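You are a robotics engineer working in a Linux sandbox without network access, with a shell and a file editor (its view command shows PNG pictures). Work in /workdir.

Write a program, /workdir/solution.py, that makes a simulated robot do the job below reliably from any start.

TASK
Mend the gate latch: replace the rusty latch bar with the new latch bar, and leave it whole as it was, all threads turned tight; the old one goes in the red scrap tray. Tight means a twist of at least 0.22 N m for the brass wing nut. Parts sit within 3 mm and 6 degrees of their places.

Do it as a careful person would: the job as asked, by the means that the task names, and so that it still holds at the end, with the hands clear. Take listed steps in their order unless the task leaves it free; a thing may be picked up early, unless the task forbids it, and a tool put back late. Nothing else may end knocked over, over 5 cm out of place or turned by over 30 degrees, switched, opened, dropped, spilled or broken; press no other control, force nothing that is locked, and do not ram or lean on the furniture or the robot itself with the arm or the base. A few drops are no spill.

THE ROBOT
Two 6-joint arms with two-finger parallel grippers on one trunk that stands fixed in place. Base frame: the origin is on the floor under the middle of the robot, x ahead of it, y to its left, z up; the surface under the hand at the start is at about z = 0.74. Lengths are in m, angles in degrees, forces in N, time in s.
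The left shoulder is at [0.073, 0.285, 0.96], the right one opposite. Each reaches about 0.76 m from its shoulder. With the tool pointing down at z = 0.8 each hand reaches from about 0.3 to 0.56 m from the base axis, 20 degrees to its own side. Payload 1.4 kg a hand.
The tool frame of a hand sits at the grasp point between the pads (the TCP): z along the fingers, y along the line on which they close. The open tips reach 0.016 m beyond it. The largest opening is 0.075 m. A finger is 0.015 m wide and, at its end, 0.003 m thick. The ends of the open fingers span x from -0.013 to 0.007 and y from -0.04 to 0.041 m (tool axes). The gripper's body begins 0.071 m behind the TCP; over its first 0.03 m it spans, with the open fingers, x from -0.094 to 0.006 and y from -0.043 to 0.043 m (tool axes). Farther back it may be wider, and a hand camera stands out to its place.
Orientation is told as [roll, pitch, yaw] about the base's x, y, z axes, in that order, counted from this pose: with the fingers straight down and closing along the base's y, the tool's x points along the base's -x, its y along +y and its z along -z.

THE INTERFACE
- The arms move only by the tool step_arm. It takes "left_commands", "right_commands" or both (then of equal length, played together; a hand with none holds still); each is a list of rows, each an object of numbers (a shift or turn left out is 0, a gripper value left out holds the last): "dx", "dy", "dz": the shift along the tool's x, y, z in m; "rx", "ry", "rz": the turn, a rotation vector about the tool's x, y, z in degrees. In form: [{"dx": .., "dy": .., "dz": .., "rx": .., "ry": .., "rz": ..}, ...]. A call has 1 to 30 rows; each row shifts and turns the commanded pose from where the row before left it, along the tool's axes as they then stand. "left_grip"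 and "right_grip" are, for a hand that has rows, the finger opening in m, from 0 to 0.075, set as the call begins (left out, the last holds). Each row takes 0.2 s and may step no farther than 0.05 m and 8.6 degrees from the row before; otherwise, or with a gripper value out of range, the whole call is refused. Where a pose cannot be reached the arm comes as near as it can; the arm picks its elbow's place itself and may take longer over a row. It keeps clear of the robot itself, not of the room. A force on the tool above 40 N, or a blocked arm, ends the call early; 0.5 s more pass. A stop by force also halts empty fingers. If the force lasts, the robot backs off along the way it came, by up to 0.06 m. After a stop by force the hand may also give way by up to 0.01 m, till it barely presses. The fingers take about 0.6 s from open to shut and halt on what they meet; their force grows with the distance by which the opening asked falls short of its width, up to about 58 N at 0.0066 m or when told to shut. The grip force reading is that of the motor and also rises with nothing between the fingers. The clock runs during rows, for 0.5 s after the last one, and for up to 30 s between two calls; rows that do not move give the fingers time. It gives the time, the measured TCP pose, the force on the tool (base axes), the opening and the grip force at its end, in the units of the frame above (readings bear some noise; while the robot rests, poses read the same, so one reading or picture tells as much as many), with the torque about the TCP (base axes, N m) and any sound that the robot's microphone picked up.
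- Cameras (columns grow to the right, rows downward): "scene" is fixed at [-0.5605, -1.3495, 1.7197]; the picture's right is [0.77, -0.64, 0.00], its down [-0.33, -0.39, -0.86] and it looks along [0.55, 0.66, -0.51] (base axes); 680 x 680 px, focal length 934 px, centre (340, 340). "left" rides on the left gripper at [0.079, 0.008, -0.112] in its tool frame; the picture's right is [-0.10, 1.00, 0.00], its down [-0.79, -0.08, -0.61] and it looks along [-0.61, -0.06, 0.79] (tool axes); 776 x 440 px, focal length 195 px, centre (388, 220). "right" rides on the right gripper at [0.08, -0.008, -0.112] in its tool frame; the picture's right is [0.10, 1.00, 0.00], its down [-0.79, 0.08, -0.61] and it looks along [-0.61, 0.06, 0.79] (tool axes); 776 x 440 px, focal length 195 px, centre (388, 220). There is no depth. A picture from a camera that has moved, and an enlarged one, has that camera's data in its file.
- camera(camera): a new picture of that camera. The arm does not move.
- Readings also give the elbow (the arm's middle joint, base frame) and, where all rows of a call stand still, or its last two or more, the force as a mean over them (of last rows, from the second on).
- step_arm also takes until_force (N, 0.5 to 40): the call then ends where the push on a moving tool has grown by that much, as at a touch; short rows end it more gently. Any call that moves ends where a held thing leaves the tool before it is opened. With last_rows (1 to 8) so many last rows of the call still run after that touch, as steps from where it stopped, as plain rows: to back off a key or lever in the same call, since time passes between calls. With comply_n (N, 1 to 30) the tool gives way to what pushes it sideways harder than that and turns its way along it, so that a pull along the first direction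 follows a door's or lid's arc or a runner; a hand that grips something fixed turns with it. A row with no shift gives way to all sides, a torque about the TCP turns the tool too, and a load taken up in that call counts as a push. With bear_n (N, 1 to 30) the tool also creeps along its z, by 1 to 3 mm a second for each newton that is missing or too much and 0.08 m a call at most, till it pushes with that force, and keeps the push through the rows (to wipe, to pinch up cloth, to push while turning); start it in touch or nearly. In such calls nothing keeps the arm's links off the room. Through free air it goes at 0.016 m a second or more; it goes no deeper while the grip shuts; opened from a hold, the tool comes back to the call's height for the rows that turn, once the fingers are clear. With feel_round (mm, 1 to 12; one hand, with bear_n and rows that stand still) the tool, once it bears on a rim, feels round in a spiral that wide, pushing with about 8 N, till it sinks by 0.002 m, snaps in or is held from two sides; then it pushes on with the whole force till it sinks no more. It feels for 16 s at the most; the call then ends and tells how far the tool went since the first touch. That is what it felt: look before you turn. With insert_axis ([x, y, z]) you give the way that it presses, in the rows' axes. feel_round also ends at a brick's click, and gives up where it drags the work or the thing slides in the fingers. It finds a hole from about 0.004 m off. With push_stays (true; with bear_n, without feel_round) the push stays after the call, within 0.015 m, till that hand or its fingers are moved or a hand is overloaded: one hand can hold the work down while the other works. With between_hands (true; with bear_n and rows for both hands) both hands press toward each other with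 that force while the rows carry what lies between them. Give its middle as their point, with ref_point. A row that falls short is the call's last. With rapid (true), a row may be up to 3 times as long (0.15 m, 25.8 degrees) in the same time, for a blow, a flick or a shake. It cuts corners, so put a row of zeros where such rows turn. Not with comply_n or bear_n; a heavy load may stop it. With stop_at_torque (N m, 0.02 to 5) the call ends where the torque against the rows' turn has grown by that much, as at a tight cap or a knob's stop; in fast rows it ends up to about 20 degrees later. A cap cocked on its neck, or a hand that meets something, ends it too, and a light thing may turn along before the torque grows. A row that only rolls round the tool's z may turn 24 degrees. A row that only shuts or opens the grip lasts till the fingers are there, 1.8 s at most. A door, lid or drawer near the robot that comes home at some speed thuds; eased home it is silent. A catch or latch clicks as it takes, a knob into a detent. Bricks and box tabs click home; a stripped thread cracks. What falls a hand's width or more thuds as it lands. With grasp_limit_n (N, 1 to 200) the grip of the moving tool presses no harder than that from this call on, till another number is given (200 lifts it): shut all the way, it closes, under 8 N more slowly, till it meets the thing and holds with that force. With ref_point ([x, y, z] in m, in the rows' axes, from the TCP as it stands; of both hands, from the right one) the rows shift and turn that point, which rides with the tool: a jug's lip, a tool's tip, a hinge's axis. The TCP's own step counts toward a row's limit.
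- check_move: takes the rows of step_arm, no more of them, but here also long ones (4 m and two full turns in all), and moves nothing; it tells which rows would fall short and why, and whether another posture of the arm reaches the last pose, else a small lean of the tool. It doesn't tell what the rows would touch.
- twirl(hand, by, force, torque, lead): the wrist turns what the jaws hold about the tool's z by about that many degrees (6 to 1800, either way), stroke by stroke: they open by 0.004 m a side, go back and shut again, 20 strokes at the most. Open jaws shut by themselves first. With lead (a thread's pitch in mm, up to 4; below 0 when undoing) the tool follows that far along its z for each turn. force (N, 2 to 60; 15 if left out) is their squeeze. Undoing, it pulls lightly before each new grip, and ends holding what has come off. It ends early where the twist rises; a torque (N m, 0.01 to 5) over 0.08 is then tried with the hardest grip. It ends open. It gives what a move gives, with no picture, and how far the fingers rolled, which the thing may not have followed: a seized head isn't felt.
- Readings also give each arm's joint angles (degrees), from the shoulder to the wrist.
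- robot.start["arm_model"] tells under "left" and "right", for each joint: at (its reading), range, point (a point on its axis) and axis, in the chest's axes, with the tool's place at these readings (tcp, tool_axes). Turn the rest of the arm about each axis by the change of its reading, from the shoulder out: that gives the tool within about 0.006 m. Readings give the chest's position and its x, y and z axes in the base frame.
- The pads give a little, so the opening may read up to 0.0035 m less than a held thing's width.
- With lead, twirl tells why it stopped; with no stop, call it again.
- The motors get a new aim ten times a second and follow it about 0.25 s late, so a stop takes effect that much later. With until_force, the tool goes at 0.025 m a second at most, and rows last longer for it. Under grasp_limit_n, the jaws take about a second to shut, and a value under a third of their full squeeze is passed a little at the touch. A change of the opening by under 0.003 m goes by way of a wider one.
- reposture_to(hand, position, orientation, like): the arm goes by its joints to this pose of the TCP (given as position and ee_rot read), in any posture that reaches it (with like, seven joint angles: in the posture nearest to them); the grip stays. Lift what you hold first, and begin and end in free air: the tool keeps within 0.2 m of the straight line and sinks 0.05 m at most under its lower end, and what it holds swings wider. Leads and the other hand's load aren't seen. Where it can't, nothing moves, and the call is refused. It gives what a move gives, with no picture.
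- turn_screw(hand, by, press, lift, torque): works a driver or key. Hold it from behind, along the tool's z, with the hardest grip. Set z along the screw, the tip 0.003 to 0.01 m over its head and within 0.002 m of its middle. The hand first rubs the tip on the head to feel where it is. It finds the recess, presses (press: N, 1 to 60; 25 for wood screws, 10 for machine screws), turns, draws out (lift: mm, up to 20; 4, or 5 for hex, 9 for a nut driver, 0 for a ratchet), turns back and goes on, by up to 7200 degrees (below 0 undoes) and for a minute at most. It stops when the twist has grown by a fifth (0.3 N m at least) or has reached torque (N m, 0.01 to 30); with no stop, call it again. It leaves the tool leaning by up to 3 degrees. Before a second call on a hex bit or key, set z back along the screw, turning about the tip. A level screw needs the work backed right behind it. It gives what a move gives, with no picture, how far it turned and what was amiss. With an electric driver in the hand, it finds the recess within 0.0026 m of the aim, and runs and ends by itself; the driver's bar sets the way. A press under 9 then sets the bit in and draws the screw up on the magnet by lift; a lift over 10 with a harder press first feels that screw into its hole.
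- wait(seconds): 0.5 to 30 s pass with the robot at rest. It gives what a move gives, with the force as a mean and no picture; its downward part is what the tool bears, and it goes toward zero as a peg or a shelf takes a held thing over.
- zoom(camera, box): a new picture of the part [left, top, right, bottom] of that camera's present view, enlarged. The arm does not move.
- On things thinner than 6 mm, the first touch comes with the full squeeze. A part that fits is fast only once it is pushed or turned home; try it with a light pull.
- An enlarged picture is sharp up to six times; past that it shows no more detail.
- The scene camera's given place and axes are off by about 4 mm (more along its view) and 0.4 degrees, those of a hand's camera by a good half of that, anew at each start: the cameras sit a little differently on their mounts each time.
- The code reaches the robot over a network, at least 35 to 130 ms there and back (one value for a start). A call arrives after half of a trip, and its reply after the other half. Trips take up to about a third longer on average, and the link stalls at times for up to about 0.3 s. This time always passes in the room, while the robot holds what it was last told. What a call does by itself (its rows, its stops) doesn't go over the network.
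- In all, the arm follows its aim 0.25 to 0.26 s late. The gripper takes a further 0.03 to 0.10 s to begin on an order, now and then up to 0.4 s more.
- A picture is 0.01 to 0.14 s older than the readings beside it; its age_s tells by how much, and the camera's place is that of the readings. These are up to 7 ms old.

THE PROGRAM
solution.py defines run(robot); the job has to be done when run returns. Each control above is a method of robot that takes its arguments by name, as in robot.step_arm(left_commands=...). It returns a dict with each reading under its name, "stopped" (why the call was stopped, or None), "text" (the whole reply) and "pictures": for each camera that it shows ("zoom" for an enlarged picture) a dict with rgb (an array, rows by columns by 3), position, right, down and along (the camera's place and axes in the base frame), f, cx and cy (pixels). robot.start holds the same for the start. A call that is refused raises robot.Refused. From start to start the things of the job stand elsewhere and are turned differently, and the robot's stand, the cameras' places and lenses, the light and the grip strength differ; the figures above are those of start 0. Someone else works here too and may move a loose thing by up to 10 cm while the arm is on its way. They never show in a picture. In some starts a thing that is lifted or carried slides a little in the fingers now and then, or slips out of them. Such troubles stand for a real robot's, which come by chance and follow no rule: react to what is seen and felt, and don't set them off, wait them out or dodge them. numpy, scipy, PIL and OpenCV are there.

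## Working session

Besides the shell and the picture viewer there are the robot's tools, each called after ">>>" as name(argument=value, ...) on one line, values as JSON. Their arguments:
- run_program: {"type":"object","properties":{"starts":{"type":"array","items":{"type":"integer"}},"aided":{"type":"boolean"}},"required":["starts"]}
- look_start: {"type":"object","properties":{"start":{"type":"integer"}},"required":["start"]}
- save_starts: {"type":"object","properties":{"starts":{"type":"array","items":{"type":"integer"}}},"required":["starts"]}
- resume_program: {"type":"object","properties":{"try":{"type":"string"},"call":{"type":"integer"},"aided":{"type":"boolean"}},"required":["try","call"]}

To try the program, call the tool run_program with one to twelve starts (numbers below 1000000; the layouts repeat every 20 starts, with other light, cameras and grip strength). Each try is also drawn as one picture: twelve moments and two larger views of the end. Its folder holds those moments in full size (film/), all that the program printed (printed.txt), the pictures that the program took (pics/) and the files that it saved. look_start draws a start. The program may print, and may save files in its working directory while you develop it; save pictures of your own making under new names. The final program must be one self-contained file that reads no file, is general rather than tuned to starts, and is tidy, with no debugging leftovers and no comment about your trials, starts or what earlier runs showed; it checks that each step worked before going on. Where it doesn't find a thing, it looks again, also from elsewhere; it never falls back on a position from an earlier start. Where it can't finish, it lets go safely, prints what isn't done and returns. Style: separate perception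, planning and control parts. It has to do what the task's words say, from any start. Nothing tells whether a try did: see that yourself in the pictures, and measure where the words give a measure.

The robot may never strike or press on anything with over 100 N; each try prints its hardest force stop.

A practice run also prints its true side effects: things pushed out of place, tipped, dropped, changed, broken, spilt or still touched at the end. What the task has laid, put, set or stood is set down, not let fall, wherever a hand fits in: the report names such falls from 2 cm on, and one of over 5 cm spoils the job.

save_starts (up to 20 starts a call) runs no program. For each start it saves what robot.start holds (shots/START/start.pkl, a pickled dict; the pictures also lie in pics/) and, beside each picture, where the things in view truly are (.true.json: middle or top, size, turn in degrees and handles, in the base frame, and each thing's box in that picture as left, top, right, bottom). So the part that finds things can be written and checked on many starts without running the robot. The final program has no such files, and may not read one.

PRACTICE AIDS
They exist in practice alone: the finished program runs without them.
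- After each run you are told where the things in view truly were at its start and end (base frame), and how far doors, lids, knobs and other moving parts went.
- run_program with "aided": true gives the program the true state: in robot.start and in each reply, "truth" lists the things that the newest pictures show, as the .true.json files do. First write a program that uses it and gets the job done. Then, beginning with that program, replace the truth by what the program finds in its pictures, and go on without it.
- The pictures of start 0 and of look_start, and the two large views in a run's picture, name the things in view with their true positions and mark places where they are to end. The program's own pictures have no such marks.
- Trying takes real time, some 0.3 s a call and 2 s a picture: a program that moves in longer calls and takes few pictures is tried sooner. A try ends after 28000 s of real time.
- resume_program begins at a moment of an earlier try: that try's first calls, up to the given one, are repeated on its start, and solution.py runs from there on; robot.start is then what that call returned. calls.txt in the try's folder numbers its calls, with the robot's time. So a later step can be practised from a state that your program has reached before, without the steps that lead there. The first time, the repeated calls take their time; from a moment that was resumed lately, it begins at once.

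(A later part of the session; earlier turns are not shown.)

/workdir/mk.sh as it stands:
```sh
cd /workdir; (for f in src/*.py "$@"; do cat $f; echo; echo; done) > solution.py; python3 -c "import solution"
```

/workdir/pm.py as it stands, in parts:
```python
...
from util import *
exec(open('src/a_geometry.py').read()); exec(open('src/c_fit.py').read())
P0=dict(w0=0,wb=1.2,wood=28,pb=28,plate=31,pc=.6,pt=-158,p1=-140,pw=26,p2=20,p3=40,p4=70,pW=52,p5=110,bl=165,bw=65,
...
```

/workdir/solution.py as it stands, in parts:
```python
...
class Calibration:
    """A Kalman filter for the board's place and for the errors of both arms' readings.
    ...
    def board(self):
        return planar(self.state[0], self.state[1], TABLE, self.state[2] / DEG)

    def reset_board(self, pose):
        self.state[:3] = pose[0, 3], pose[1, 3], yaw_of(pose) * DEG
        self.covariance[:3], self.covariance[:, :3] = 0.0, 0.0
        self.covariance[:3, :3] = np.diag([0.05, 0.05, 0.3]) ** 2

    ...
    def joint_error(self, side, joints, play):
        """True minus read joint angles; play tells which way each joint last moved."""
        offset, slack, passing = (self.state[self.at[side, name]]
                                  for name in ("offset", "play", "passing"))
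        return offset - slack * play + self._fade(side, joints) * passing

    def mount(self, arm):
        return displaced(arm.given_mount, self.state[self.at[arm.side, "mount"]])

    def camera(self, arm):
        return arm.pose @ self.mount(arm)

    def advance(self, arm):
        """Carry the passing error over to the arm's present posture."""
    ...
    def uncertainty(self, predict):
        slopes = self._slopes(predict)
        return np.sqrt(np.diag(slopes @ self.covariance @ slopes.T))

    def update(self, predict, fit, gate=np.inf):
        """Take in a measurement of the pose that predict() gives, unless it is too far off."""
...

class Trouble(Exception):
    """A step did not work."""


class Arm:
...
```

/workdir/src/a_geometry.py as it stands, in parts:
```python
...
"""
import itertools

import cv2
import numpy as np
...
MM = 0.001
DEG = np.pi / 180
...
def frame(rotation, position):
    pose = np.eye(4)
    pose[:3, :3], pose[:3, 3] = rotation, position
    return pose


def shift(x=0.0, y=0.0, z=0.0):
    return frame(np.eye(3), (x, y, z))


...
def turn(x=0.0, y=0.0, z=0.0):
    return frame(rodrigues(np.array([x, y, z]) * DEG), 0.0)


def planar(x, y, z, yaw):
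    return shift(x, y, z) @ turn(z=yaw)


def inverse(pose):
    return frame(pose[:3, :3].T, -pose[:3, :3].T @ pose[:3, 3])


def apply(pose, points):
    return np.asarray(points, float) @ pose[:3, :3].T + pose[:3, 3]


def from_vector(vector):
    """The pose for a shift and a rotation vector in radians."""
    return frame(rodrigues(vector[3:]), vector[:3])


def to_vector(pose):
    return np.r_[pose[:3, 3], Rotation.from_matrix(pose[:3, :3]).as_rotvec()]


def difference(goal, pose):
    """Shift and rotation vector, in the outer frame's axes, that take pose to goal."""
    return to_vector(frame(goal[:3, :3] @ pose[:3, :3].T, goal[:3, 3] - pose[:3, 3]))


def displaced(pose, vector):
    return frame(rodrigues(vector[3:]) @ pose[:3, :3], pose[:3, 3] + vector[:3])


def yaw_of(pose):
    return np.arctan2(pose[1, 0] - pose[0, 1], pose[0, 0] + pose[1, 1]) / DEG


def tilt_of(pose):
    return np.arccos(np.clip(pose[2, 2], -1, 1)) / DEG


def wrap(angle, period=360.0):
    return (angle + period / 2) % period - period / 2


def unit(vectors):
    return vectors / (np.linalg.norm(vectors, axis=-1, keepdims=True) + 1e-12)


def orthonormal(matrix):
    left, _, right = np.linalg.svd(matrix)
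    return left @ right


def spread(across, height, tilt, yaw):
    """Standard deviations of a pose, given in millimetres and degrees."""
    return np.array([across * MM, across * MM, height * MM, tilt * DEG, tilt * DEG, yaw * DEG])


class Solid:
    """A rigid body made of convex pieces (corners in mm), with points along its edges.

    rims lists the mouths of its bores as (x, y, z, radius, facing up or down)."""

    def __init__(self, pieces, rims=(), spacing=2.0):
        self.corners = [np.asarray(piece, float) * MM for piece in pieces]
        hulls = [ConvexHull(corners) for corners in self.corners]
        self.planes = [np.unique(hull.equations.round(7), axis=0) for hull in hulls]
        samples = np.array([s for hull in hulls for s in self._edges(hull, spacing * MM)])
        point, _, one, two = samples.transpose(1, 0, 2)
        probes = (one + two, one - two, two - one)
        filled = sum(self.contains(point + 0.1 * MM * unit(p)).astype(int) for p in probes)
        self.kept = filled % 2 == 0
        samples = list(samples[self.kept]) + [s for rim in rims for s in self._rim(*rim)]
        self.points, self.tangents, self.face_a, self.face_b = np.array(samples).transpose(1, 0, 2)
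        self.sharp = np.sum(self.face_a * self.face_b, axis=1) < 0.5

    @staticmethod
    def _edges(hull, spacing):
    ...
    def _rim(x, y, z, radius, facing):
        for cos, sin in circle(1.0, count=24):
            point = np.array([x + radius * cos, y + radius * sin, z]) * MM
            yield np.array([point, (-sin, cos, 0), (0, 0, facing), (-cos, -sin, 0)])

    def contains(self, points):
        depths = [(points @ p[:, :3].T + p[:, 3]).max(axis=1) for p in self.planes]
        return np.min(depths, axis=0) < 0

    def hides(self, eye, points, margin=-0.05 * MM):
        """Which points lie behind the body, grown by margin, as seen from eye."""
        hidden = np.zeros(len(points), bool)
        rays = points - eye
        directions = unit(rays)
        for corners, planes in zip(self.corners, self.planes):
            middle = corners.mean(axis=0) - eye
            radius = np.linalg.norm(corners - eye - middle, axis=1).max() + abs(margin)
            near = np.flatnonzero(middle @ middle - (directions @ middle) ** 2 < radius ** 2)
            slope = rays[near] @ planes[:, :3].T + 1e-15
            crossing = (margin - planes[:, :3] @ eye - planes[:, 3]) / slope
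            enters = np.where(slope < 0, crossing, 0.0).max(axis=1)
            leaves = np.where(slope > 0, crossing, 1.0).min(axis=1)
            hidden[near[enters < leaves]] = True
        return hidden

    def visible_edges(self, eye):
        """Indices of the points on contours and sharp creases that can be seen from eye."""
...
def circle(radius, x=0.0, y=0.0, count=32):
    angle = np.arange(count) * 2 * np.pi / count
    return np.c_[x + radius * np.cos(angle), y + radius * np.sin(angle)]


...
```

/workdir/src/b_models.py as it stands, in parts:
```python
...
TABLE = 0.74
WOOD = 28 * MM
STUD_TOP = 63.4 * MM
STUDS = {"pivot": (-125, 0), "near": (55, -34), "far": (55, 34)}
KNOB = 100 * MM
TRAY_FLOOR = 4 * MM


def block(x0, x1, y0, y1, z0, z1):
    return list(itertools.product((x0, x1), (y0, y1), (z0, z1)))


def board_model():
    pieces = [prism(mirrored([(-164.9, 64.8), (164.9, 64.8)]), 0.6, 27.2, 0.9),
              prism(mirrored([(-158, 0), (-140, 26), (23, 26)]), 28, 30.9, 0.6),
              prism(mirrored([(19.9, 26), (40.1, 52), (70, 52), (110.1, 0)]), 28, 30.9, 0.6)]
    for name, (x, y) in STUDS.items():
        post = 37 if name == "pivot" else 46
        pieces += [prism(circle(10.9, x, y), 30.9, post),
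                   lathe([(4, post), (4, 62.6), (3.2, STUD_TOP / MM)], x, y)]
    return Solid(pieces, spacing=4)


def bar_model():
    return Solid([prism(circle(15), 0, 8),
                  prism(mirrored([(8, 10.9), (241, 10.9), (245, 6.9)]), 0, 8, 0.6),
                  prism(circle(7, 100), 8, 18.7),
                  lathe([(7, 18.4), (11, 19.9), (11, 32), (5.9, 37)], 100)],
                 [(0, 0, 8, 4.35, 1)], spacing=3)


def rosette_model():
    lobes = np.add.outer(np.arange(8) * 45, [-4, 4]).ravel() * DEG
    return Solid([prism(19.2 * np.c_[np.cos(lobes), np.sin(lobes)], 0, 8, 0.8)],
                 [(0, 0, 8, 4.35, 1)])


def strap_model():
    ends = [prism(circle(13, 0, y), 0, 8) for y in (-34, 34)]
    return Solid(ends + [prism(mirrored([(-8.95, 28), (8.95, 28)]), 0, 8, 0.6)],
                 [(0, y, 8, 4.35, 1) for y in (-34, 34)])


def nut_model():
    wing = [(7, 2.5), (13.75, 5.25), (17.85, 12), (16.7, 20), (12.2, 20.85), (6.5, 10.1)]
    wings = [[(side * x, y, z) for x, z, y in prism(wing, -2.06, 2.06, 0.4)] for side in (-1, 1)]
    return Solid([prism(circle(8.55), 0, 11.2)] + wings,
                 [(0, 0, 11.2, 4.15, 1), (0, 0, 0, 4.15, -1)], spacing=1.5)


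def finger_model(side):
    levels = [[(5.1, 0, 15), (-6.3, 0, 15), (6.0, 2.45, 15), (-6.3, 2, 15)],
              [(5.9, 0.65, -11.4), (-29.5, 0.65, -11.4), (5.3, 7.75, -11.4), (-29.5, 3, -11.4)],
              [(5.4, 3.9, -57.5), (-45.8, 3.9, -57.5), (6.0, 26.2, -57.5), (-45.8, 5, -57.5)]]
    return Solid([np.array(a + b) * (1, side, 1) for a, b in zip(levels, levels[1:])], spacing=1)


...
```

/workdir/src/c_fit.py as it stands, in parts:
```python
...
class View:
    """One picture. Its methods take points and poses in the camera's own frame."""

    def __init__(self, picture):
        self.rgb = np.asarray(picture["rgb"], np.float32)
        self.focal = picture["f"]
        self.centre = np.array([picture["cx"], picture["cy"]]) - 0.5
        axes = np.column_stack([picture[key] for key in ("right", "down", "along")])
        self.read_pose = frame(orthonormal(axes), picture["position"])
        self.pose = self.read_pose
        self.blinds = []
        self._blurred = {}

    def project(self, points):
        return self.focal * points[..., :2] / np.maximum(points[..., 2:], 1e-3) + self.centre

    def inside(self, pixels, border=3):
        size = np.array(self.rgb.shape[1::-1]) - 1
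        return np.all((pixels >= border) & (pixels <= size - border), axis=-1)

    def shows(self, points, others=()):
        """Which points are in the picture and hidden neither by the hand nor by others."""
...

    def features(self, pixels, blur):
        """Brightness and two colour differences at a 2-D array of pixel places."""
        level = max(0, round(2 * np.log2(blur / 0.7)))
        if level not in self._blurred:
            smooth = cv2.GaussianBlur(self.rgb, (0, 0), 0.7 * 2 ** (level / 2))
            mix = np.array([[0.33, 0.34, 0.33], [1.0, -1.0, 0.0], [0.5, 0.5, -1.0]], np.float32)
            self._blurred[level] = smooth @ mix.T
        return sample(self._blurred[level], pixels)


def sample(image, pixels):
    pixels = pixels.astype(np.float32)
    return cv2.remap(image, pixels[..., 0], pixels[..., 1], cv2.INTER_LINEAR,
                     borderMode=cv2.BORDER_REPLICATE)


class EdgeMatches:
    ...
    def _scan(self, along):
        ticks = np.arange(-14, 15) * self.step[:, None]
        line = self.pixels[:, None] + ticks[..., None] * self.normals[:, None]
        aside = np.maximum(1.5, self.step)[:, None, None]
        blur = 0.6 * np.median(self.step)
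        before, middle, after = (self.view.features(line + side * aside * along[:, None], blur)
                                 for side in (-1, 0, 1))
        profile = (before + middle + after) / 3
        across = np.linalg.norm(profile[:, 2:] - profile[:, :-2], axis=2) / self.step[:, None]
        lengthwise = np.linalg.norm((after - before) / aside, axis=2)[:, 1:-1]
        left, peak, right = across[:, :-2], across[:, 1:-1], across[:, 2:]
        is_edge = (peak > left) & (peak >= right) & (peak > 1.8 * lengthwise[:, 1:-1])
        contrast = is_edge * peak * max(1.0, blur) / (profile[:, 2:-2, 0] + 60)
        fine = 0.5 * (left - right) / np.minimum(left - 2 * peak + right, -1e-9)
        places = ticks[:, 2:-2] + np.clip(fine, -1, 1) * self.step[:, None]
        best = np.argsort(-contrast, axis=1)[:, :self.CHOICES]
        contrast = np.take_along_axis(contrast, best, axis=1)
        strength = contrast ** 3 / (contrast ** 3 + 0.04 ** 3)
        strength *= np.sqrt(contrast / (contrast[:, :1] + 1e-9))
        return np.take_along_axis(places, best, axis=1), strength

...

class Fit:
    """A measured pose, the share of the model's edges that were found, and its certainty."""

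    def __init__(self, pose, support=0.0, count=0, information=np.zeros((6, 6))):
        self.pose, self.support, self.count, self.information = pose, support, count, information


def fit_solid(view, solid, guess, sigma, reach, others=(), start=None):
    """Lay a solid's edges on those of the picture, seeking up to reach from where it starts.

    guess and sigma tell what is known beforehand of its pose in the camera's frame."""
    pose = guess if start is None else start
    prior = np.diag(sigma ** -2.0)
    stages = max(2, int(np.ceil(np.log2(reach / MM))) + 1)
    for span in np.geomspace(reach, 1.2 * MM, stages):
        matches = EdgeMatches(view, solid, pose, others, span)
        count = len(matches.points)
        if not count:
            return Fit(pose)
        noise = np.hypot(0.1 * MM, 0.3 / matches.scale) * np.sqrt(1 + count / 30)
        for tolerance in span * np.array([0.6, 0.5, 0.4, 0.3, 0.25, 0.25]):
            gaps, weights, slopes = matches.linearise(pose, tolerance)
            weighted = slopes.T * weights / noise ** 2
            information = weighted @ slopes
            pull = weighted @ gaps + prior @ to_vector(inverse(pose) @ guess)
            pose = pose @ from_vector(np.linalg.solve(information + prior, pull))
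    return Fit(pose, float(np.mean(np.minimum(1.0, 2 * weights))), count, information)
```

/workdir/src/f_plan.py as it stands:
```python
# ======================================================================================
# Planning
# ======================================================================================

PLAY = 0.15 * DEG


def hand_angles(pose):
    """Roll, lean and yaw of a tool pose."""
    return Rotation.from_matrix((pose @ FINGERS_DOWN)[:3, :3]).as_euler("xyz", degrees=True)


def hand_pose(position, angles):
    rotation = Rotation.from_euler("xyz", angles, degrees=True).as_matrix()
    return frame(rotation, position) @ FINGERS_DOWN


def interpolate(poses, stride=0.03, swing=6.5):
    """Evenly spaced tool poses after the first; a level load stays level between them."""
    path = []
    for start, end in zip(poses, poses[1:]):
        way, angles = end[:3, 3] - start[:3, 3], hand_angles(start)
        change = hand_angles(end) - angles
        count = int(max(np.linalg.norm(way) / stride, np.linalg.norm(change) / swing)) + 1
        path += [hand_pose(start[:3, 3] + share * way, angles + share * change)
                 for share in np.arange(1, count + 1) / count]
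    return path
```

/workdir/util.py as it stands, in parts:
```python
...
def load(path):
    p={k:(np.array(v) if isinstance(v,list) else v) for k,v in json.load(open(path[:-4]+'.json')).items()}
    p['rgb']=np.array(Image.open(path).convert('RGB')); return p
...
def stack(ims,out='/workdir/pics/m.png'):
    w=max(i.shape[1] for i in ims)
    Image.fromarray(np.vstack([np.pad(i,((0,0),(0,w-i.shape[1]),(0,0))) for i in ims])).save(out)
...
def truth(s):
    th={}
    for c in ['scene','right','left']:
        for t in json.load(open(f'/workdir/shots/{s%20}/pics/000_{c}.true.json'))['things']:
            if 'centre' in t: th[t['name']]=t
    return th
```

```bash
cd /workdir && cp -r src src_old && python3 - <<'E'
s=open('src/a_geometry.py').read()
s=s.replace('''def apply(pose, points):
    return np.asarray(points, float) @ pose[:3, :3].T + pose[:3, 3]
''','''def apply(pose, points):
    """Carry points by a pose, or a list of points by each of a stack of poses."""
    origin = pose[:3, 3] if pose.ndim == 2 else pose[:, None, :3, 3]
    return np.asarray(points, float) @ np.swapaxes(pose[..., :3, :3], -1, -2) + origin


def raised(pose, height):
    return shift(z=height) @ pose
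''')
a=s.index('def difference'); b=s.index('def displaced')
s=s[:a]+'''def difference(goal, pose):
    """Shift and rotation vector, in the outer frame's axes, that take pose to goal."""
    rotation = Rotation.from_matrix(goal[..., :3, :3] @ np.swapaxes(pose[..., :3, :3], -1, -2))
    return np.concatenate([goal[..., :3, 3] - pose[..., :3, 3], rotation.as_rotvec()], axis=-1)


def apart(one, two, points=((0.0, 0.0, 0.0),)):
    """The farthest that any of a body's points lies apart in two poses."""
    return np.linalg.norm(apply(one, points) - apply(two, points), axis=-1).max()


'''+s[b:]
a=s.index('    def contains'); b=s.index('    def hides')
s=s[:a]+'''    def distance(self, points):
        """How far points lie outside the body, at the least; negative inside it."""
        return np.min([(points @ p[:, :3].T + p[:, 3]).max(axis=-1) for p in self.planes], axis=0)

'''+s[b:]
s=s.replace('''        filled = sum(self.contains(point + 0.1 * MM * unit(p)).astype(int) for p in probes)
        self.kept = filled % 2 == 0
        samples = list(samples[self.kept]) + [s for rim in rims for s in self._rim(*rim)]''','''        filled = np.sum([self.distance(point + 0.1 * MM * unit(p)) < 0 for p in probes], axis=0)
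        samples = list(samples[filled % 2 == 0]) + [s for rim in rims for s in self._rim(*rim)]''')
s=s.replace('''        self.sharp = np.sum(self.face_a * self.face_b, axis=1) < 0.5
''','''        self.sharp = np.sum(self.face_a * self.face_b, axis=1) < 0.5
        self.extremes = scattered(self.points, 40)
''')
s=s.replace('''class Solid:''','''def scattered(points, count):
    """So many of the points, as far from each other as may be."""
    chosen, gaps = [], np.linalg.norm(points - points.mean(axis=0), axis=1)
    for _ in range(count):
        chosen.append(points[gaps.argmax()])
        gaps = np.minimum(gaps, np.linalg.norm(points - chosen[-1], axis=1))
    return np.array(chosen)


class Solid:''')
s+='''

def block(x0, x1, y0, y1, z0, z1):
    return list(itertools.product((x0, x1), (y0, y1), (z0, z1)))
'''
s=s.replace('import itertools\n','import itertools\nfrom dataclasses import dataclass\n')
open('src/a_geometry.py','w').write(s)

s=open('src/b_models.py').read()
a=s.index('KNOB = '); b=s.index('def board_model')
s=s[:a]+'TRAY_FLOOR = 4 * MM\nPITCH = 1.25 * MM\n\n\n'+s[b:]
a=s.index('def finger_model')
s=s[:a]+'''@dataclass(eq=False)
class Kind:
    """What a thing looks like and, for a part, how it is taken. Lengths are in mm here.

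    paint is its colour against the table's, as a range each of log red/green, log green/blue
    and log brightness, and spots are points that show it. grips lists the hand's yaw against
    the part, the width there and how little that grip is liked; they close round handle, which
    is as high as the fingertips. rests are the ways it can lie, as a roll and a height."""

    solid: Solid
    paint: tuple
    spots: list
    coarseness: float
    symmetry: float = 360
    rests: tuple = ((0, 0),)
    handle: tuple = (0, 0, 1.5)
    grips: list = ()
    opening: float = 0
    holes: tuple = ((0, 0, 0),)
    weight: float = 0


TAN = ((0.05, 0.14), (0.08, 0.22), (-1.1, 0.1))
RUST = ((0.22, 0.6), (0.1, 0.45), (-1.8, 0.1))
IRON = ((-0.08, 0.02), (-0.16, -0.035), (-2.2, 0.1))
BRASS = ((0.0, 0.45), (0.45, 2.5), (-2.2, 0.4))
RED = ((0.65, 1.4), (0.0, 0.3), (-1.8, 0.0))
PAPER = ((-0.05, 0.05), (-0.06, 0.08), (-0.4, 0.4))

BOARD = Kind(board_model(), TAN,
             [(x, y, 28) for x in (-140, -80, -20, 110, 145) for y in (-50, 52)], coarseness=8)
TRAY = Kind(Solid([block(-150, 150, -54.5, 54.5, 0, 29)], spacing=5), RED,
            [(x, y, 15) for x in (-135, -45, 45, 135) for y in (-40, 40)], 8, symmetry=180)
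LEAFLET = Kind(Solid([[(x, y + back, z) for x in (-210, 210) for y, z in ((-55, 0), (17, 297))
                       for back in (0, 2)]], spacing=6), PAPER,
               [(x, 0.242 * z - 55, z) for x in (-200, 200) for z in (120, 180, 240, 285)], 8)
NEW_BAR, RUSTY_BAR = (
    Kind(bar_model(), paint, [(x, 0, 7) for x in (12, 40, 70, 100, 140, 170, 200, 235)], 5,
         rests=((0, 0), (90, 13), (-90, 13)), handle=(100, 0, 13), opening=38, weight=4.0,
         grips=[(yaw, 22, np.cos(yaw * DEG) ** 2) for yaw in range(0, 360, 15)])
    for paint in (IRON, RUST))
ROSETTE = Kind(rosette_model(), IRON, [(x, y, 7) for x, y in circle(12, count=8)], 2.5,
               symmetry=45, opening=48, weight=0.6,
               grips=[(22.5 + yaw, 36.4, 0) for yaw in range(0, 360, 45)])
STRAP = Kind(strap_model(), IRON, [(0, y, 7) for y in (-43, -24, -8, 8, 24, 43)], 3,
             symmetry=180, opening=32, weight=1.1, grips=[(90, 18, 0), (270, 18, 0)],
             holes=((0, -34, 0), (0, 34, 0)))
NUT = Kind(nut_model(), BRASS, [(-13, 0, 13), (13, 0, 13), (0, -6, 6), (0, 6, 6)], 2,
           symmetry=180, rests=((0, 0), (90, 8.5), (123, 13.3)), handle=(0, 0, 3), opening=46,
           weight=0.25, grips=[(0, 17, 0.5), (90, 35.7, 0), (180, 17, 0.5), (270, 35.7, 0)])


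@dataclass(eq=False)
class Thing:
    """One thing in the room: where it was last seen, and its seat in the board's frame."""

    name: str
    kind: Kind
    seat: np.ndarray = None
    pose: np.ndarray = None


# ======================================================================================
# The robot's body
# ======================================================================================

FINGERTIP = 16 * MM


def finger_model(side):
    levels = [[(5.1, 0, 15), (-6.3, 0, 15), (6.0, 2.45, 15), (-6.3, 2, 15)],
              [(5.9, 0.65, -11.4), (-29.5, 0.65, -11.4), (5.3, 7.75, -11.4), (-29.5, 3, -11.4)],
              [(5.4, 3.9, -57.5), (-45.8, 3.9, -57.5), (6.0, 26.2, -57.5), (-45.8, 5, -57.5)]]
    return Solid([np.array(a + b) * (1, side, 1) for a, b in zip(levels, levels[1:])], spacing=1)


FINGERS = {side: finger_model(side) for side in (-1, 1)}
PALM = Solid([block(-94, 9, -66, 66, -76, -53), block(-94, 0, -40, 40, -220, -76)])


def on_both_fingers(points, opening):
    """Tool points, in metres, from points of one finger in mm."""
    points = np.array(points) * MM + (0, opening / 2, 0)
    return np.r_[points, points * (1, -1, 1)]


class Kinematics:
    """The joint chain of one arm. Joint angles are in radians, one set or a stack of them."""

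    JOINTS = [0, 1, 3, 4, 5, 6]
    LEAST_ELBOW_BEND = 30 * DEG

    def __init__(self, model, chest):
        def listed(key):
            return np.array(model[key], float)[self.JOINTS]

        self.home = listed("at") * DEG
        self.limits = listed("range").T * DEG
        self.limits[0, 2] = self.LEAST_ELBOW_BEND
        self.points = apply(chest, listed("point"))
        self.axes = unit(listed("axis")) @ chest[:3, :3].T
        self.tool = chest @ frame(orthonormal(np.transpose(model["tool_axes"])), model["tcp"])
        self.twists = np.zeros((6, 4, 4))
        self.twists[:, :3, :3] = np.cross(np.eye(3), self.axes[:, None])
        self.twists[:, :3, 3] = np.cross(self.points, self.axes)

    def chain(self, joints):
        """The tool's pose, and a point and the direction of each joint's axis."""
        angles = (joints - self.home)[..., None, None]
        steps = (np.eye(4) + np.sin(angles) * self.twists
                 + (1 - np.cos(angles)) * (self.twists @ self.twists))
        links = np.stack(list(itertools.accumulate(np.moveaxis(steps, -3, 0), np.matmul)), -3)
        points, axes = (np.einsum("...jab,jb->...ja", links[..., :3, :3], vectors)
                        for vectors in (self.points, self.axes))
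        return links[..., 5, :, :] @ self.tool, points + links[..., :3, 3], axes

    def forward(self, joints):
        """The tool's pose, and for each joint the shift and turn that it gives the tool."""
        pose, points, axes = self.chain(joints)
        return pose, np.concatenate([np.cross(axes, pose[..., None, :3, 3] - points), axes], -1)

    def solve(self, goal, joints=None):
        """Joint angles, elbow up or near the given ones, for a pose, and whether they reach it."""
        if joints is None:
            away = goal[..., :2, 3] - self.points[0, :2]
            bearing = np.arctan2(away[..., 1], away[..., 0])
            roll = wrap(bearing - np.arctan2(-goal[..., 0, 1], goal[..., 1, 1]), 2 * np.pi)
            joints = np.stack(np.broadcast_arrays(bearing, 0.5, 1.9, 0.75, np.pi / 2, roll), -1)
        for _ in range(14):
            pose, slopes = self.forward(joints)
            error = difference(goal, pose)
            reached = np.abs(error).max(axis=-1) < 2e-5
            if reached.all():
                break
            normal = slopes @ np.swapaxes(slopes, -1, -2) + 1e-5 * np.eye(6)
            step = np.linalg.solve(normal, slopes @ error[..., None])[..., 0]
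            joints = joints + step / np.maximum(1.0, 2 * np.abs(step).max(axis=-1, keepdims=True))
        return joints, reached

    def balls(self, joints, opening):
        """Centres and radii of balls round camera, hand and wrist for a stack of postures."""
        pose, points, axes = self.chain(joints)
        hand = np.r_[np.array([(88, 0, -122), (-44, 0, -110), (-44, 0, -167)]) * MM,
                     on_both_fingers([(6, 3, 16), (5.6, 14, -21), (5.3, 25, -58), (5.3, 25, -70),
                                      (-100, 25, -64)], opening),
                     on_both_fingers([(-6.6, 43, -75), (-94, 43, -75)], 0.0)]
        centres = apply(pose, hand)
        motor = centres[:, 2] - 73 * MM * axes[:, 4]
        centres = np.concatenate([centres, motor[:, None], points[:, 3:4]], axis=1)
        return centres, np.array([22, 33, 33] + [0] * 14 + [33, 40]) * MM
'''
open('src/b_models.py','w').write(s)

s=open('src/c_fit.py').read()
s=s.replace('''    def __init__(self, picture):
        self.rgb''','''    DIRECTIONS = 8

    def __init__(self, picture, white=None):
        self.rgb''')
s=s.replace('''        self._blurred = {}
''','''        self.white = self._bright_colour() if white is None else white
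        self._blurred = {}

    def _bright_colour(self):
        brightness = self.rgb.mean(axis=2)
        low, high = np.percentile(brightness, (85, 97))
        return np.median(self.rgb[(brightness >= low) & (brightness <= high)], axis=0)
''')
a=s.index('    def features'); b=s.index('def sample')
s=s[:a]+'''    def features(self, blur):
        """The blurred picture as brightness and two colour differences."""
        level = max(0, round(2 * np.log2(blur / 0.7)))
        if level not in self._blurred:
            smooth = cv2.GaussianBlur(self.rgb, (0, 0), 0.7 * 2 ** (level / 2))
            mix = np.array([[0.33, 0.34, 0.33], [1.0, -1.0, 0.0], [0.5, 0.5, -1.0]], np.float32)
            self._blurred[level] = smooth @ mix.T
        return self._blurred[level]

    def paint_map(self, paint):
        """For each pixel, from 0 to 1, how well it matches a colour."""
        logs = np.log((cv2.GaussianBlur(self.rgb, (0, 0), 1.2) + 8) / (self.white + 8))
        colour = np.dstack([-np.diff(logs, axis=2), logs.mean(axis=2)])
        excess = (colour - np.clip(colour, *np.transpose(paint))) / (0.03, 0.025, 0.2)
        return np.exp(-np.sum(excess ** 2, axis=2))

    def edge_maps(self, tolerance):
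        """For each direction and pixel, how plain an edge runs across it within tolerance."""
        features = self.features(1.0)
        by_row, by_column = np.gradient(features, axis=(0, 1)) / (features[..., :1] + 60)
        angles = np.arange(self.DIRECTIONS) * np.pi / self.DIRECTIONS
        across = np.array([np.linalg.norm(by_column * float(np.cos(a)) + by_row * float(np.sin(a)),
                                          axis=2) for a in angles])
        plain = np.clip((across - 2 * np.roll(across, len(angles) // 2, axis=0)) / 0.04 - 0.4, 0, 1)
        disc = cv2.getStructuringElement(cv2.MORPH_ELLIPSE, (2 * int(tolerance) + 1,) * 2)
        return np.array([cv2.GaussianBlur(cv2.dilate(layer, disc), (0, 0), 0.5 * tolerance)
                         for layer in plain])

    def blind_map(self):
        """The pixels on the picture's border or behind the hand."""
        height, width = self.rgb.shape[:2]
        pixels = np.dstack(np.meshgrid(np.arange(2, width, 4), np.arange(2, height, 4)))
        rays = np.dstack([(pixels - self.centre) / self.focal, np.ones(pixels.shape[:2])])
        blind = ~self.shows(rays.reshape(-1, 3)).reshape(rays.shape[:2])
        return blind.repeat(4, axis=0).repeat(4, axis=1)[:height, :width]

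    def cells(self, points):
        """Row and column of the pixels nearest to some points."""
        last = np.array(self.rgb.shape[1::-1]) - 1
        pixels = np.clip(self.project(points) + 0.5, 0, last).astype(int)
        return pixels[..., 1], pixels[..., 0]


'''+s[b:]
s=s.replace('''        before, middle, after = (self.view.features(line + side * aside * along[:, None], blur)
''','''        image = self.view.features(blur)
        before, middle, after = (sample(image, line + side * aside * along[:, None])
''')
a=s.index('class Fit'); b=s.index('def fit_solid')
s=s[:a]+'''@dataclass
class Fit:
    """A measured pose, the share of the model's edges that were found, and its certainty."""

    pose: np.ndarray
    support: float = 0.0
    count: int = 0
    information: np.ndarray = None


'''+s[b:]
s=s.replace('''def fit_solid(view, solid, guess, sigma, reach, others=(), start=None):
    """Lay a solid's edges on those of the picture, seeking up to reach from where it starts.

    guess and sigma tell what is known beforehand of its pose in the camera's frame."""
    pose = guess if start is None else start
''','''def fit_from(pose, view, solid, guess, sigma, reach, others):
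    """Lay a solid's edges on those of the picture, seeking up to reach from the given pose."""
''')
s+='''

def fit_solid(view, solid, guess, sigma, reach, others=(), tries=1, enough=0.93):
    """The best of some fits; guess and sigma tell what is known of the pose beforehand."""
    best = Fit(guess)
    for scatter in np.r_[np.zeros((1, 6)), np.random.default_rng(0).normal(size=(tries - 1, 6))]:
        start = guess @ from_vector(0.7 * scatter * sigma)
        fit = fit_from(start, view, solid, guess, sigma, reach, others)
        best = max(best, fit, key=lambda f: f.support)
        if best.support >= enough:
            break
    return fit_from(best.pose, view, solid, guess, sigma, 1.6 * MM, others)


def paint_share(view, kind, pose, others=()):
    """How much of what is seen of a thing has the colour that it should have."""
    spots = apply(pose, np.array(kind.spots) * MM)
    spots = spots[view.shows(spots, others)]
    return view.paint_map(kind.paint)[view.cells(spots)].mean() if len(spots) else 0.0


def search(view, kind, places, count):
    """The poses, in the base frame and at one of the places each, that look most like a kind."""
    solid, step, to_camera = kind.solid, kind.coarseness * MM, inverse(view.pose)
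    places = places[view.inside(view.project(apply(to_camera, places)), -60)]
    if not len(places):
        return []
    origins, middle = apply(to_camera, places), places.mean(axis=0)
    edges = view.edge_maps(max(1.0, 0.7 * step * view.focal / np.median(origins[:, 2])))
    paint, blind = view.paint_map(kind.paint), view.blind_map()
    paint[blind], edges[:, blind] = 0.35, 0.35
    centre = (solid.points.min(axis=0) + solid.points.max(axis=0)) / 2 * (1, 1, 0)
    swing = 1.3 * step / np.linalg.norm((solid.points - centre)[:, :2], axis=1).max() / DEG
    found = []
    for roll, height in kind.rests:
        for yaw in np.arange(0, 360 if roll else kind.symmetry, swing):
            lying = planar(0, 0, height * MM, yaw) @ turn(x=roll) @ shift(*-centre)
            seen = frame(to_camera[:3, :3], 0.0) @ lying
            spots = apply(seen, np.array(kind.spots) * MM)
            colour = paint[view.cells(origins[:, None] + spots)].mean(axis=1)
            likely = np.argsort(-colour)[:max(100, min(1500, np.sum(colour > 0.6)))]
            likely = likely[colour[likely] > 0.38]
            index = solid.visible_edges(apply(inverse(lying), view.pose[:3, 3] - middle))
            if not len(likely) or not len(index):
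                continue
            index = index[::len(index) // 60 + 1]
            points, tangents = apply(seen, solid.points[index]), solid.tangents[index] @ seen[:3, :3].T
            points = origins[likely, None] + points
            normals = np.cross(points, tangents)
            direction = np.arctan2(normals[..., 1], normals[..., 0]) * len(edges) / np.pi
            layer = np.round(direction).astype(int) % len(edges)
            score = edges[(layer,) + view.cells(points)].mean(axis=1) + 0.5 * colour[likely]
            found += [(score[best], places[likely[best]], lying) for best in np.argsort(-score)[:8]]
    poses = []
    for _, place, lying in sorted(found, key=lambda entry: -entry[0]):
        pose = shift(*place) @ lying
        if all(apart(pose, other, solid.extremes) > 3 * step for other in poses):
            poses.append(pose)
        if len(poses) == count:
            break
    return poses
'''
open('src/c_fit.py','w').write(s)
E
rm src/b_kin.py
cat > src/e_scene.py <<'E'
class Scene:
    """Where everything is, in the base frame, as the hand cameras have last seen it."""

    ROUND_THE_FINGERS = [208, 50, 568, 254]
    SURE = 0.72

    def __init__(self, robot):
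        self.robot, self.calibration = robot, Calibration()
        self.white = {side: View(robot.start["pictures"][side]).white for side in Calibration.SIDES}
        pivot = np.array(STUDS["pivot"]) * MM
        self.board = Thing("latch board", BOARD)
        self.tray = Thing("scrap tray", TRAY)
        self.leaflet = Thing("leaflet", LEAFLET)
        self.rusty_bar = Thing("rusty bar", RUSTY_BAR, shift(*pivot, 37 * MM))
        self.new_bar = Thing("new bar", NEW_BAR, shift(*pivot, 37 * MM))
        self.rosette = Thing("rosette", ROSETTE, shift(*pivot, 45 * MM))
        self.strap = Thing("strap", STRAP, shift(55 * MM, 0, 46 * MM))
        self.nuts = [Thing(f"{name} wing nut", NUT,
                           shift(x * MM, y * MM, (53 if name == "pivot" else 54) * MM))
                     for name, (x, y) in STUDS.items()]
        self.parts = [self.rusty_bar, self.new_bar, self.rosette, self.strap] + self.nuts

    def bodies(self, but=None, base=np.eye(4)):
        """Solid and pose of the board and of every part whose place is known."""
        return [(thing.kind.solid, base @ thing.pose) for thing in [self.board] + self.parts
                if thing is not but and thing.pose is not None]

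    def seat(self, part):
        return self.board.pose @ part.seat

    def from_seat(self, part):
        return inverse(self.seat(part)) @ part.pose

    def on_stud(self, part):
        """Whether a part's holes are round their studs."""
        holes = np.array(part.kind.holes) * MM
        gaps = apply(self.from_seat(part), holes) - holes
        return (np.linalg.norm(gaps[:, :2], axis=1).max() < 2.5 * MM
                and gaps[:, 2].max() + part.seat[2, 3] < STUD_TOP - 0.4 * MM)

    def in_tray(self, part):
        corners = apply(inverse(self.tray.pose) @ part.pose, part.kind.solid.extremes)
        return (np.all(np.abs(corners[:, :2]) < TRAY.solid.points[:, :2].max(axis=0))
                and corners[:, 2].max() < 60 * MM)

    def ground(self, points):
        """The height of the table, or of the board or the tray's floor on it, under points."""
        heights = np.full(len(points), TABLE)
        for thing, height in ((self.tray, TRAY_FLOOR), (self.board, WOOD)):
            if thing.pose is not None:
                local = np.abs(apply(inverse(thing.pose), points)[:, :2])
                over = np.all(local < thing.kind.solid.points[:, :2].max(axis=0), axis=1)
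                heights[over] = TABLE + height
        return heights

    def prepare(self, arm, picture):
        """A view that knows its true place and what the hand hides in it."""
        view = View(picture, self.white[arm.side])
        view.pose = self.calibration.camera(arm)
        tool = inverse(self.calibration.mount(arm))
        view.blinds = [(finger, tool @ shift(y=side * arm.opening / 2), 0.8 * MM)
                       for side, finger in FINGERS.items()] + [(PALM, tool, 0.0)]
        return view

    def picture(self, arm, wide=False):
        if wide:
            return self.prepare(arm, self.robot.camera(camera=arm.side)["pictures"][arm.side])
        reply = self.robot.zoom(camera=arm.side, box=self.ROUND_THE_FINGERS)
        return self.prepare(arm, reply["pictures"]["zoom"])

    def calibrate_mount(self, arm):
        """Learn from the fingers in the picture how the camera sits on the hand."""
        view = self.picture(arm)
        view.blinds = view.blinds[-1:]
        for side, finger in FINGERS.items():
            def predict():
                return inverse(self.calibration.mount(arm)) @ shift(y=side * arm.opening / 2)

            fit = fit_solid(view, finger, predict(), spread(2.5, 2.5, 0.2, 0.2), 5 * MM, tries=8)
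            if fit.support > 0.6:
                self.calibration.update(predict, fit, gate=6)

    def align(self, arm, view):
        """Measure the board in a view and correct the arm by it. Tells whether it was seen."""
        calibration = self.calibration

        def predict():
            return inverse(calibration.camera(arm)) @ calibration.board

        def covers(pose):
            return self.bodies(self.board, pose @ inverse(self.board.pose))

        calibration.advance(arm)
        sigma, fit = calibration.uncertainty(predict), Fit(predict())
        if sigma[:3].max() < 5 * MM:
            fit = fit_solid(view, BOARD.solid, fit.pose, 3 * sigma, 4 * MM, covers(fit.pose), 6, 0.85)
        if fit.support < self.SURE:
            for pose in search(view, BOARD, self.places(self.board, self.board.pose, 0.15), 3):
                guess = inverse(view.pose) @ pose
                other = fit_solid(view, BOARD.solid, guess, spread(6, 12, 3.5, 2), 8 * MM,
                                  covers(guess), 20, 0.9)
                fit = max(fit, other, key=lambda f: f.support)
                if fit.support > 0.85:
                    break
        if fit.support < self.SURE or fit.count < 50:
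            return False
        if not calibration.update(predict, fit, gate=7):
            calibration.reset_board(view.pose @ fit.pose)
            calibration.update(predict, fit)
        self.move_board(calibration.board)
        view.pose = calibration.camera(arm)
        return True

    def move_board(self, pose):
        """Put the board elsewhere, with all that lies on it."""
        for part in self.parts:
            if part.pose is not None and self.ground(part.pose[None, :3, 3])[0] >= TABLE + WOOD:
                part.pose = pose @ inverse(self.board.pose) @ part.pose
        self.board.pose = pose

    def glimpse_board(self, view):
        """Take the likeliest rough place of the board in a wide view. Tells if there is one."""
        below = shift(view.pose[0, 3] + 0.12, view.pose[1, 3], TABLE)
        for pose in search(view, BOARD, self.places(self.board, below, 0.45), 1):
            self.calibration.reset_board(pose)
            if self.board.pose is None:
                self.board.pose = pose
                for part in self.parts:
                    part.pose = None if part is self.new_bar else self.seat(part)
            self.move_board(pose)
            return True
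        return False

    def places(self, thing, near, radius):
        """A grid of the places round a pose where a thing might lie."""
        ticks = np.arange(-radius, radius, thing.kind.coarseness * MM)
        places = np.dstack(np.meshgrid(ticks, ticks, 0.0)).reshape(-1, 3)
        places = places[np.linalg.norm(places, axis=1) <= radius] + near[:3, 3]
        places[:, 2] = self.ground(places) if thing in self.parts else TABLE
        for other in self.parts:
            if other is not thing and other.kind is thing.kind and other.pose is not None:
                places = places[np.linalg.norm((places - other.pose[:3, 3])[:, :2], axis=1) > 0.016]
        return places[(places[:, 0] > 0.05) & (places[:, 0] < 0.75)]

    def _judge(self, view, thing, guess, sigma, reach, tries):
        """A fit in the base frame; it has no support if its colour is wrong or little is seen."""
        kind, to_camera = thing.kind, inverse(view.pose)
        others = self.bodies(thing, to_camera)
        fit = fit_solid(view, kind.solid, to_camera @ guess, sigma, reach, others, tries)
        whole = len(kind.solid.visible_edges(inverse(fit.pose)[:3, 3]))
        if fit.count < 0.25 * whole or paint_share(view, kind, fit.pose, others) < 0.25:
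            fit.support = 0.0
        fit.pose = view.pose @ fit.pose
        return fit

    def measure(self, view, thing, sigma=spread(3, 1.5, 1.5, 4), guess=None):
        """Measure a thing about where it is thought to be. Tells whether it is there."""
        fit = self._judge(view, thing, thing.pose if guess is None else guess, sigma, 3.5 * MM, 8)
        if fit.support >= self.SURE:
            thing.pose = fit.pose
        return fit.support >= self.SURE

    def seek(self, view, thing, near, radius, sure=SURE):
        """Search a view for a thing within radius of a pose. Tells whether it was found."""
        step = thing.kind.coarseness
        sigma = spread(step, 5, 6, 8) if thing in self.parts else spread(step, 4, 0.7, 3)
        fits = [self._judge(view, thing, pose, sigma, 1.5 * step * MM, 3)
                for pose in search(view, thing.kind, self.places(thing, near, radius), 6)]
        best = max(fits, key=lambda fit: fit.support, default=Fit(None))
        if best.support < sure:
            return False
        if thing.pose is not None and tilt_of(best.pose) < 45:
            change = yaw_of(best.pose) - yaw_of(thing.pose)
            best.pose = best.pose @ turn(z=wrap(change, thing.kind.symmetry) - change)
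        thing.pose = best.pose
        return True
E
cat > src/g_arm.py <<'E'
# ======================================================================================
# Control
# ======================================================================================


class Arm:
    """One arm, driven in true poses: it makes up for its readings' errors and its friction."""

    FRICTION = np.array([0.2, 0.6, 0.38, 0.22, 0.17, 0.22]) * DEG
    STIFFNESS = np.array([80.0, 80.0, 80.0, 10.0, 10.0, 10.0])
    PLAY = 0.15 * DEG
    ROW = ("dx", "dy", "dz", "rx", "ry", "rz")

    def __init__(self, robot, side, calibration):
        self.robot, self.side, self.calibration = robot, side, calibration
        start = robot.start
        chest = frame(orthonormal(np.transpose(start["chest axes"])), start["chest position"])
        self.kinematics = Kinematics(start["arm_model"][side], chest)
        self._read(start)
        self.given_mount = inverse(self.read_pose) @ View(start["pictures"][side]).read_pose
        self.commanded = self.read_pose
        self.play, self.drive, self.sag = np.zeros(6), np.zeros(6), np.zeros(6)
        self.aim = self.pose
        self.held, self.in_hand, self.weight = None, None, 0.0

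    def _read(self, reply):
        def reading(name):
            return np.array(reply[f"{self.side}_{name}"], float)

        self.read_pose = hand_pose(reading("position"), reading("ee_rot"))
        listed = reading("joint angles")[Kinematics.JOINTS] * DEG
        self.joints, _ = self.kinematics.solve(self.read_pose, listed)
        self.opening = float(reading("opening"))
        self.force, self.torque = reading("wrist_force"), reading("ft_torque")

    @property
    def true_joints(self):
        return self.joints + self.calibration.joint_error(self.side, self.joints, self.play)

    @property
    def pose(self):
        return self.kinematics.chain(self.true_joints)[0]

    def _to_readings(self, true_joints, play):
        rough = true_joints - self.calibration.joint_error(self.side, true_joints, play)
        return true_joints - self.calibration.joint_error(self.side, rough, play)

    def _lead(self, joints):
        """How far the joints' aims have to lie beyond them, for friction and the load."""
        lifting = self.weight * self.kinematics.forward(joints)[1][:, 2] / self.STIFFNESS
        return self.sag + lifting + self.FRICTION * self.drive

    def _send(self, poses, grip=None):
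        """Play commanded poses as one call."""
        rows, commanded = [], self.commanded
        for pose in poses:
            step = to_vector(inverse(commanded) @ pose)
            rows.append(np.r_[step[:3].round(4), (step[3:] / DEG).round(2)])
            commanded = commanded @ from_vector(rows[-1] * [1, 1, 1, DEG, DEG, DEG])
        call = {f"{self.side}_commands": [dict(zip(self.ROW, row.tolist())) for row in rows]}
        if np.any(np.linalg.norm(np.reshape(rows, (-1, 2, 3)), axis=2) > (0.049, 8.5)):
            call["rapid"] = True
        if grip is not None:
            call[f"{self.side}_grip"] = float(grip)
        before, reply = self.joints, self.robot.step_arm(**call)
        self._read(reply)
        self.commanded = commanded
        self.play = np.clip(self.play + (self.joints - before) / self.PLAY, -1, 1)
        if self.held:
            self.held.pose = self.pose @ self.in_hand
        if reply["stopped"] or "out of reach" in reply["text"]:
            self.commanded, self.aim = self.read_pose, self.pose
            raise Trouble(f"the {self.side} arm fell short: {reply['stopped'] or 'out of reach'}")

    def follow(self, poses, grip=None):
        """Run through true poses, one a row."""
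        path, reached = self.kinematics.solve(np.array([self.aim] + poses))
        if not reached.all():
            raise Trouble(f"the {self.side} arm cannot reach that far")
        play, commands = self.play, []
        for step, joints in zip(np.diff(path, axis=0), path[1:]):
            play = np.clip(play + step / self.PLAY, -1, 1)
            self.drive = np.clip(self.drive + step / self.PLAY, -1, 1)
            commands.append(self._to_readings(joints, play) + self._lead(joints))
        self.aim, commanded = poses[-1], self.kinematics.chain(np.array(commands))[0]
        for first in range(0, len(commanded), 30):
            self._send(commanded[first:first + 30], grip)
        if len(poses) > 3:
            self.play = play

    def move(self, goals, grip=None, stride=0.03, swing=7.0):
        """Go along straight lines through free air, and learn how the joints sag."""
        self.follow(interpolate([self.aim] + goals, stride, swing), grip)
        aims, _ = self.kinematics.solve(self.commanded, self.joints)
        self.sag += 0.15 * np.clip(aims - self.joints - self._lead(self.joints), -DEG, DEG)

    def settle(self, goal, tolerance, points=((0.0, 0.0, 0.0),), tries=5):
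        """Nudge the joints against their friction till some points of the tool are at goal."""
        def miss():
            gaps = (apply(goal, points) - apply(self.pose, points)) * [1, 1, 0.6]
            return np.linalg.norm(gaps, axis=1).max()

        target, _ = self.kinematics.solve(goal, self.true_joints)
        self.aim, urge, last = goal, np.zeros(6), np.zeros(6)
        for _ in range(tries):
            if miss() < tolerance:
                break
            error = np.clip(target - self.true_joints, -2 * DEG, 2 * DEG)
            urge = np.clip(urge + 0.6 * error * (last != 0), -DEG, DEG)
            self.drive, last = np.tanh(error / self.PLAY), error
            aims = self.joints + error + urge + self._lead(self.joints)
            self._send([self.kinematics.chain(aims)[0]])
        return miss()

    def grip(self, opening):
        self._send([self.commanded], opening)
E
python3 - <<'E'
s=open('src/f_plan.py').read()
s=s.replace('PLAY = 0.15 * DEG\n','''
class Trouble(Exception):
    """A step did not work."""
''')
open('src/f_plan.py','w').write(s)
E
sh mk.sh; cat > t15.py <<'E'
import pickle,time,sys
from solution import *
from util import truth
np.set_printoptions(suppress=True, linewidth=200, precision=1)
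for s in map(int,sys.argv[1:]):
    st=pickle.load(open(f'shots/{s}/start.pkl','rb')); T=truth(s)
    class R: start=st
    sc=Scene(R); a=Arm(R,'right',sc.calibration); v=sc.prepare(a,st['pictures']['right']); t=time.time()
    P=lambda n,dx=0,dy=0:planar(*T[n]['centre'][:2],TABLE,T[n]['yaw']+dy)@shift(dx)
    B=P('latch board'); sc.glimpse_board(v); e=lambda A,B:np.r_[(A-B)[:2,3]*1e3,wrap(yaw_of(A)-yaw_of(B))]
    print(s,e(sc.board.pose,B),f'{time.time()-t:.1f}s',end=' '); t=time.time(); ok=sc.align(a,v); print(ok,e(sc.board.pose,B),f'{time.time()-t:.1f}s',end=' ')
    J=Scene._judge; sup=[]
    sc._judge=lambda *k:(lambda f:(sup.append(f.support),f)[1])(J(sc,*k))
    for th,Q,near,r in((sc.leaflet,P('gate latch leaflet'),shift(.2)@sc.board.pose,.2),(sc.tray,P('red scrap tray',0,90),sc.board.pose,.5),(sc.new_bar,P('new latch bar',-.115),sc.board.pose,.5)):
        t=time.time(); sup.clear()
        print('|',e(B@inverse(sc.board.pose)@th.pose,Q) if sc.seek(v,th,near,r,.3) else None,f'{max(sup+[0]):.2f} {time.time()-t:.1f}s',end=' ')
    print()
E
export OMP_NUM_THREADS=1 OPENBLAS_NUM_THREADS=1; python3 t15.py 0 1 2 3 4 5 6 7 8 9 > /tmp/a & python3 t15.py 10 11 12 13 14 15 16 17 18 19 >/tmp/b; wait; cat /tmp/a /tmp/b
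```

```text
0 [15.7 12.8 -1.7] 0.7s True [-0.2 -1.2 -2. ] 1.8s | [-164.6    2.2   88.6] 0.73 0.8s | [-1.3  6.  -0.2] 0.94 0.8s | [ 4.7 -5.3 -0.9] 0.90 4.3s 
1 [ 3.2  1.1 -2.5] 0.7s True [ 8.8  3.3 -1.3] 0.4s | [-47.3  78.4 -32.3] 0.66 0.9s | [ -1.6   6.3 179.9] 0.97 0.8s | [ 2.2 -0.7  0.5] 0.92 4.4s 
2 [ 5.3 -1.4  2.8] 0.9s True [-5.3  0.2  0.6] 0.8s | [22.6  7.9  7.3] 0.82 1.0s | [  0.5   7.4 179.7] 0.95 0.9s | [ 0.  -2.1  0.5] 0.95 4.3s 
3 [-15.3   0.    1. ] 0.7s True [5.8 2.6 1.6] 1.3s | [ 2.5 10.2 -0.8] 0.95 1.2s | [ 12.   23.3 179.5] 0.93 0.9s | [ 226.9   45.5 -166.3] 0.87 4.0s 
4 [-1.4  9.  -2.2] 0.8s True [ 6.9 -1.7 -2.5] 0.4s | [ 1.8 -5.4 -0.4] 0.86 0.9s | [  2.3   6.5 179.7] 0.97 0.8s | [ 0.6 -1.2  0. ] 0.96 4.3s 
5 [-4.1 -2.5  1.5] 0.7s True [ 7.3  3.8 -0.4] 0.5s | [ 0.4 -0.9  0.3] 0.87 1.1s | [ -13.3   12.9 -179.9] 0.88 0.9s | [0.9 0.3 0. ] 0.97 4.4s 
6 [7.2 9.5 0.4] 0.7s True [-7.2 -1.5 -0.1] 0.4s | [-152.1   54.6  -99.6] 0.78 1.3s | [  4.7   9.3 178.8] 0.92 1.2s | [-0.3 -3.2 -0.6] 0.90 4.6s 
7 [16.2 13.1 -1.1] 0.6s True [-8.6 -0.1 -1.5] 2.0s | [-152.5  -96.   -95.4] 0.70 0.9s | [ -1.2   8.1 179.5] 0.89 0.9s | [ 3.5 -0.5  0. ] 0.92 4.0s 
8 [-9.6 -0.8 -4.3] 0.8s True [13.   4.5 -4. ] 0.4s | [  21.5   -4.7 -179.7] 0.64 1.2s | [ 1.   5.5 -0.3] 0.91 1.1s | [ 4.  -2.9  0.5] 0.83 4.3s 
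9 [-5.9 -5.5  1.1] 0.9s True [3.5 3.5 0.3] 0.8s | [-0.8 -0.1 -0.4] 0.81 1.0s | [ -8.8  11.6 179.4] 0.89 1.1s | [-1.  -2.3 -0.2] 0.89 3.6s 
10 [ -1.  -12.2  -0.1] 0.7s True [ 4.2  1.3 -0.2] 0.4s | [ 0.5 -3.4  0.7] 0.82 0.9s | [  -1.7    4.8 -179.8] 0.86 0.9s | [ 0.6 -1.6  0.8] 0.96 4.1s 
11 [-14.6  -7.6   0.3] 0.7s True [ 9.5 -1.9  1.4] 0.4s | [ 4.1 -2.1  0.4] 0.89 0.9s | [ 1.4  4.1 -0.8] 0.95 0.8s | [-1.1 -1.  -0.5] 0.94 4.0s 
12 [-1.2 -6.9  2.3] 0.7s True [-15.9   3.1   2.3] 2.1s | [0.3 7.  0.5] 0.96 1.0s | [ 6.  17.3  0.1] 0.93 0.9s | [ 0.2 -1.8  1. ] 0.95 4.4s 
13 [-6.3 -3.7  1.1] 0.6s True [11.1  4.9  0.9] 0.4s | [-159.   -28.7  -85.6] 0.67 0.9s | [  0.3   6.  179.2] 0.93 0.9s | [-0.3  0.3 -0.7] 0.92 4.2s 
14 [-15.9   4.7   4.4] 0.6s True [ 2.6 -2.1  3.1] 0.4s | [-30.8 -17.6  -1.8] 0.63 0.9s | [ 6.2 10.4 -0.6] 0.88 1.0s | [ 0.9 -1.9 -0.4] 0.86 4.4s 
15 [-0.7  3.7  3.6] 0.8s True [-0.6  1.   1.3] 0.7s | [-1.  -1.4 -0.8] 0.83 1.0s | [ 7.9 16.8 -0.5] 0.98 0.9s | [-14.6  22.3  -1.8] 0.74 4.6s 
16 [32.  17.4 -6.9] 0.8s True [ 0.4  1.9 -5.1] 0.9s | [-86.   -7.9 -69.5] 0.60 0.9s | [   1.5   13.7 -179.6] 0.91 0.9s | [3.1 0.4 0.2] 0.96 5.0s 
17 [-9.9 12.1  1.1] 0.6s True [ 1.3 -2.4  1.7] 0.4s | [-162.9   71.7  -89.1] 0.85 0.8s | [ 0.7  4.3 -0.5] 0.94 0.8s | [-0.1 -1.2 -0.5] 0.92 3.8s 
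18 [ 9.7 -5.5  0.7] 0.9s True [-0.4  3.8  0.7] 0.4s | [-156.8  -77.2   72. ] 0.50 1.0s | [ -0.4   6.3 179.6] 0.96 1.1s | [ 0.7  0.4 -0.1] 0.96 4.8s 
19 [-9.5 -0.9 -1.9] 0.7s True [11.8 -4.  -0.9] 0.4s | [-147.7   94.9  -86.6] 0.67 1.0s | [ 0.2  4.8 -0.5] 0.94 1.0s | [-1.4 -1.8 -0.2] 0.89 4.8s 
```

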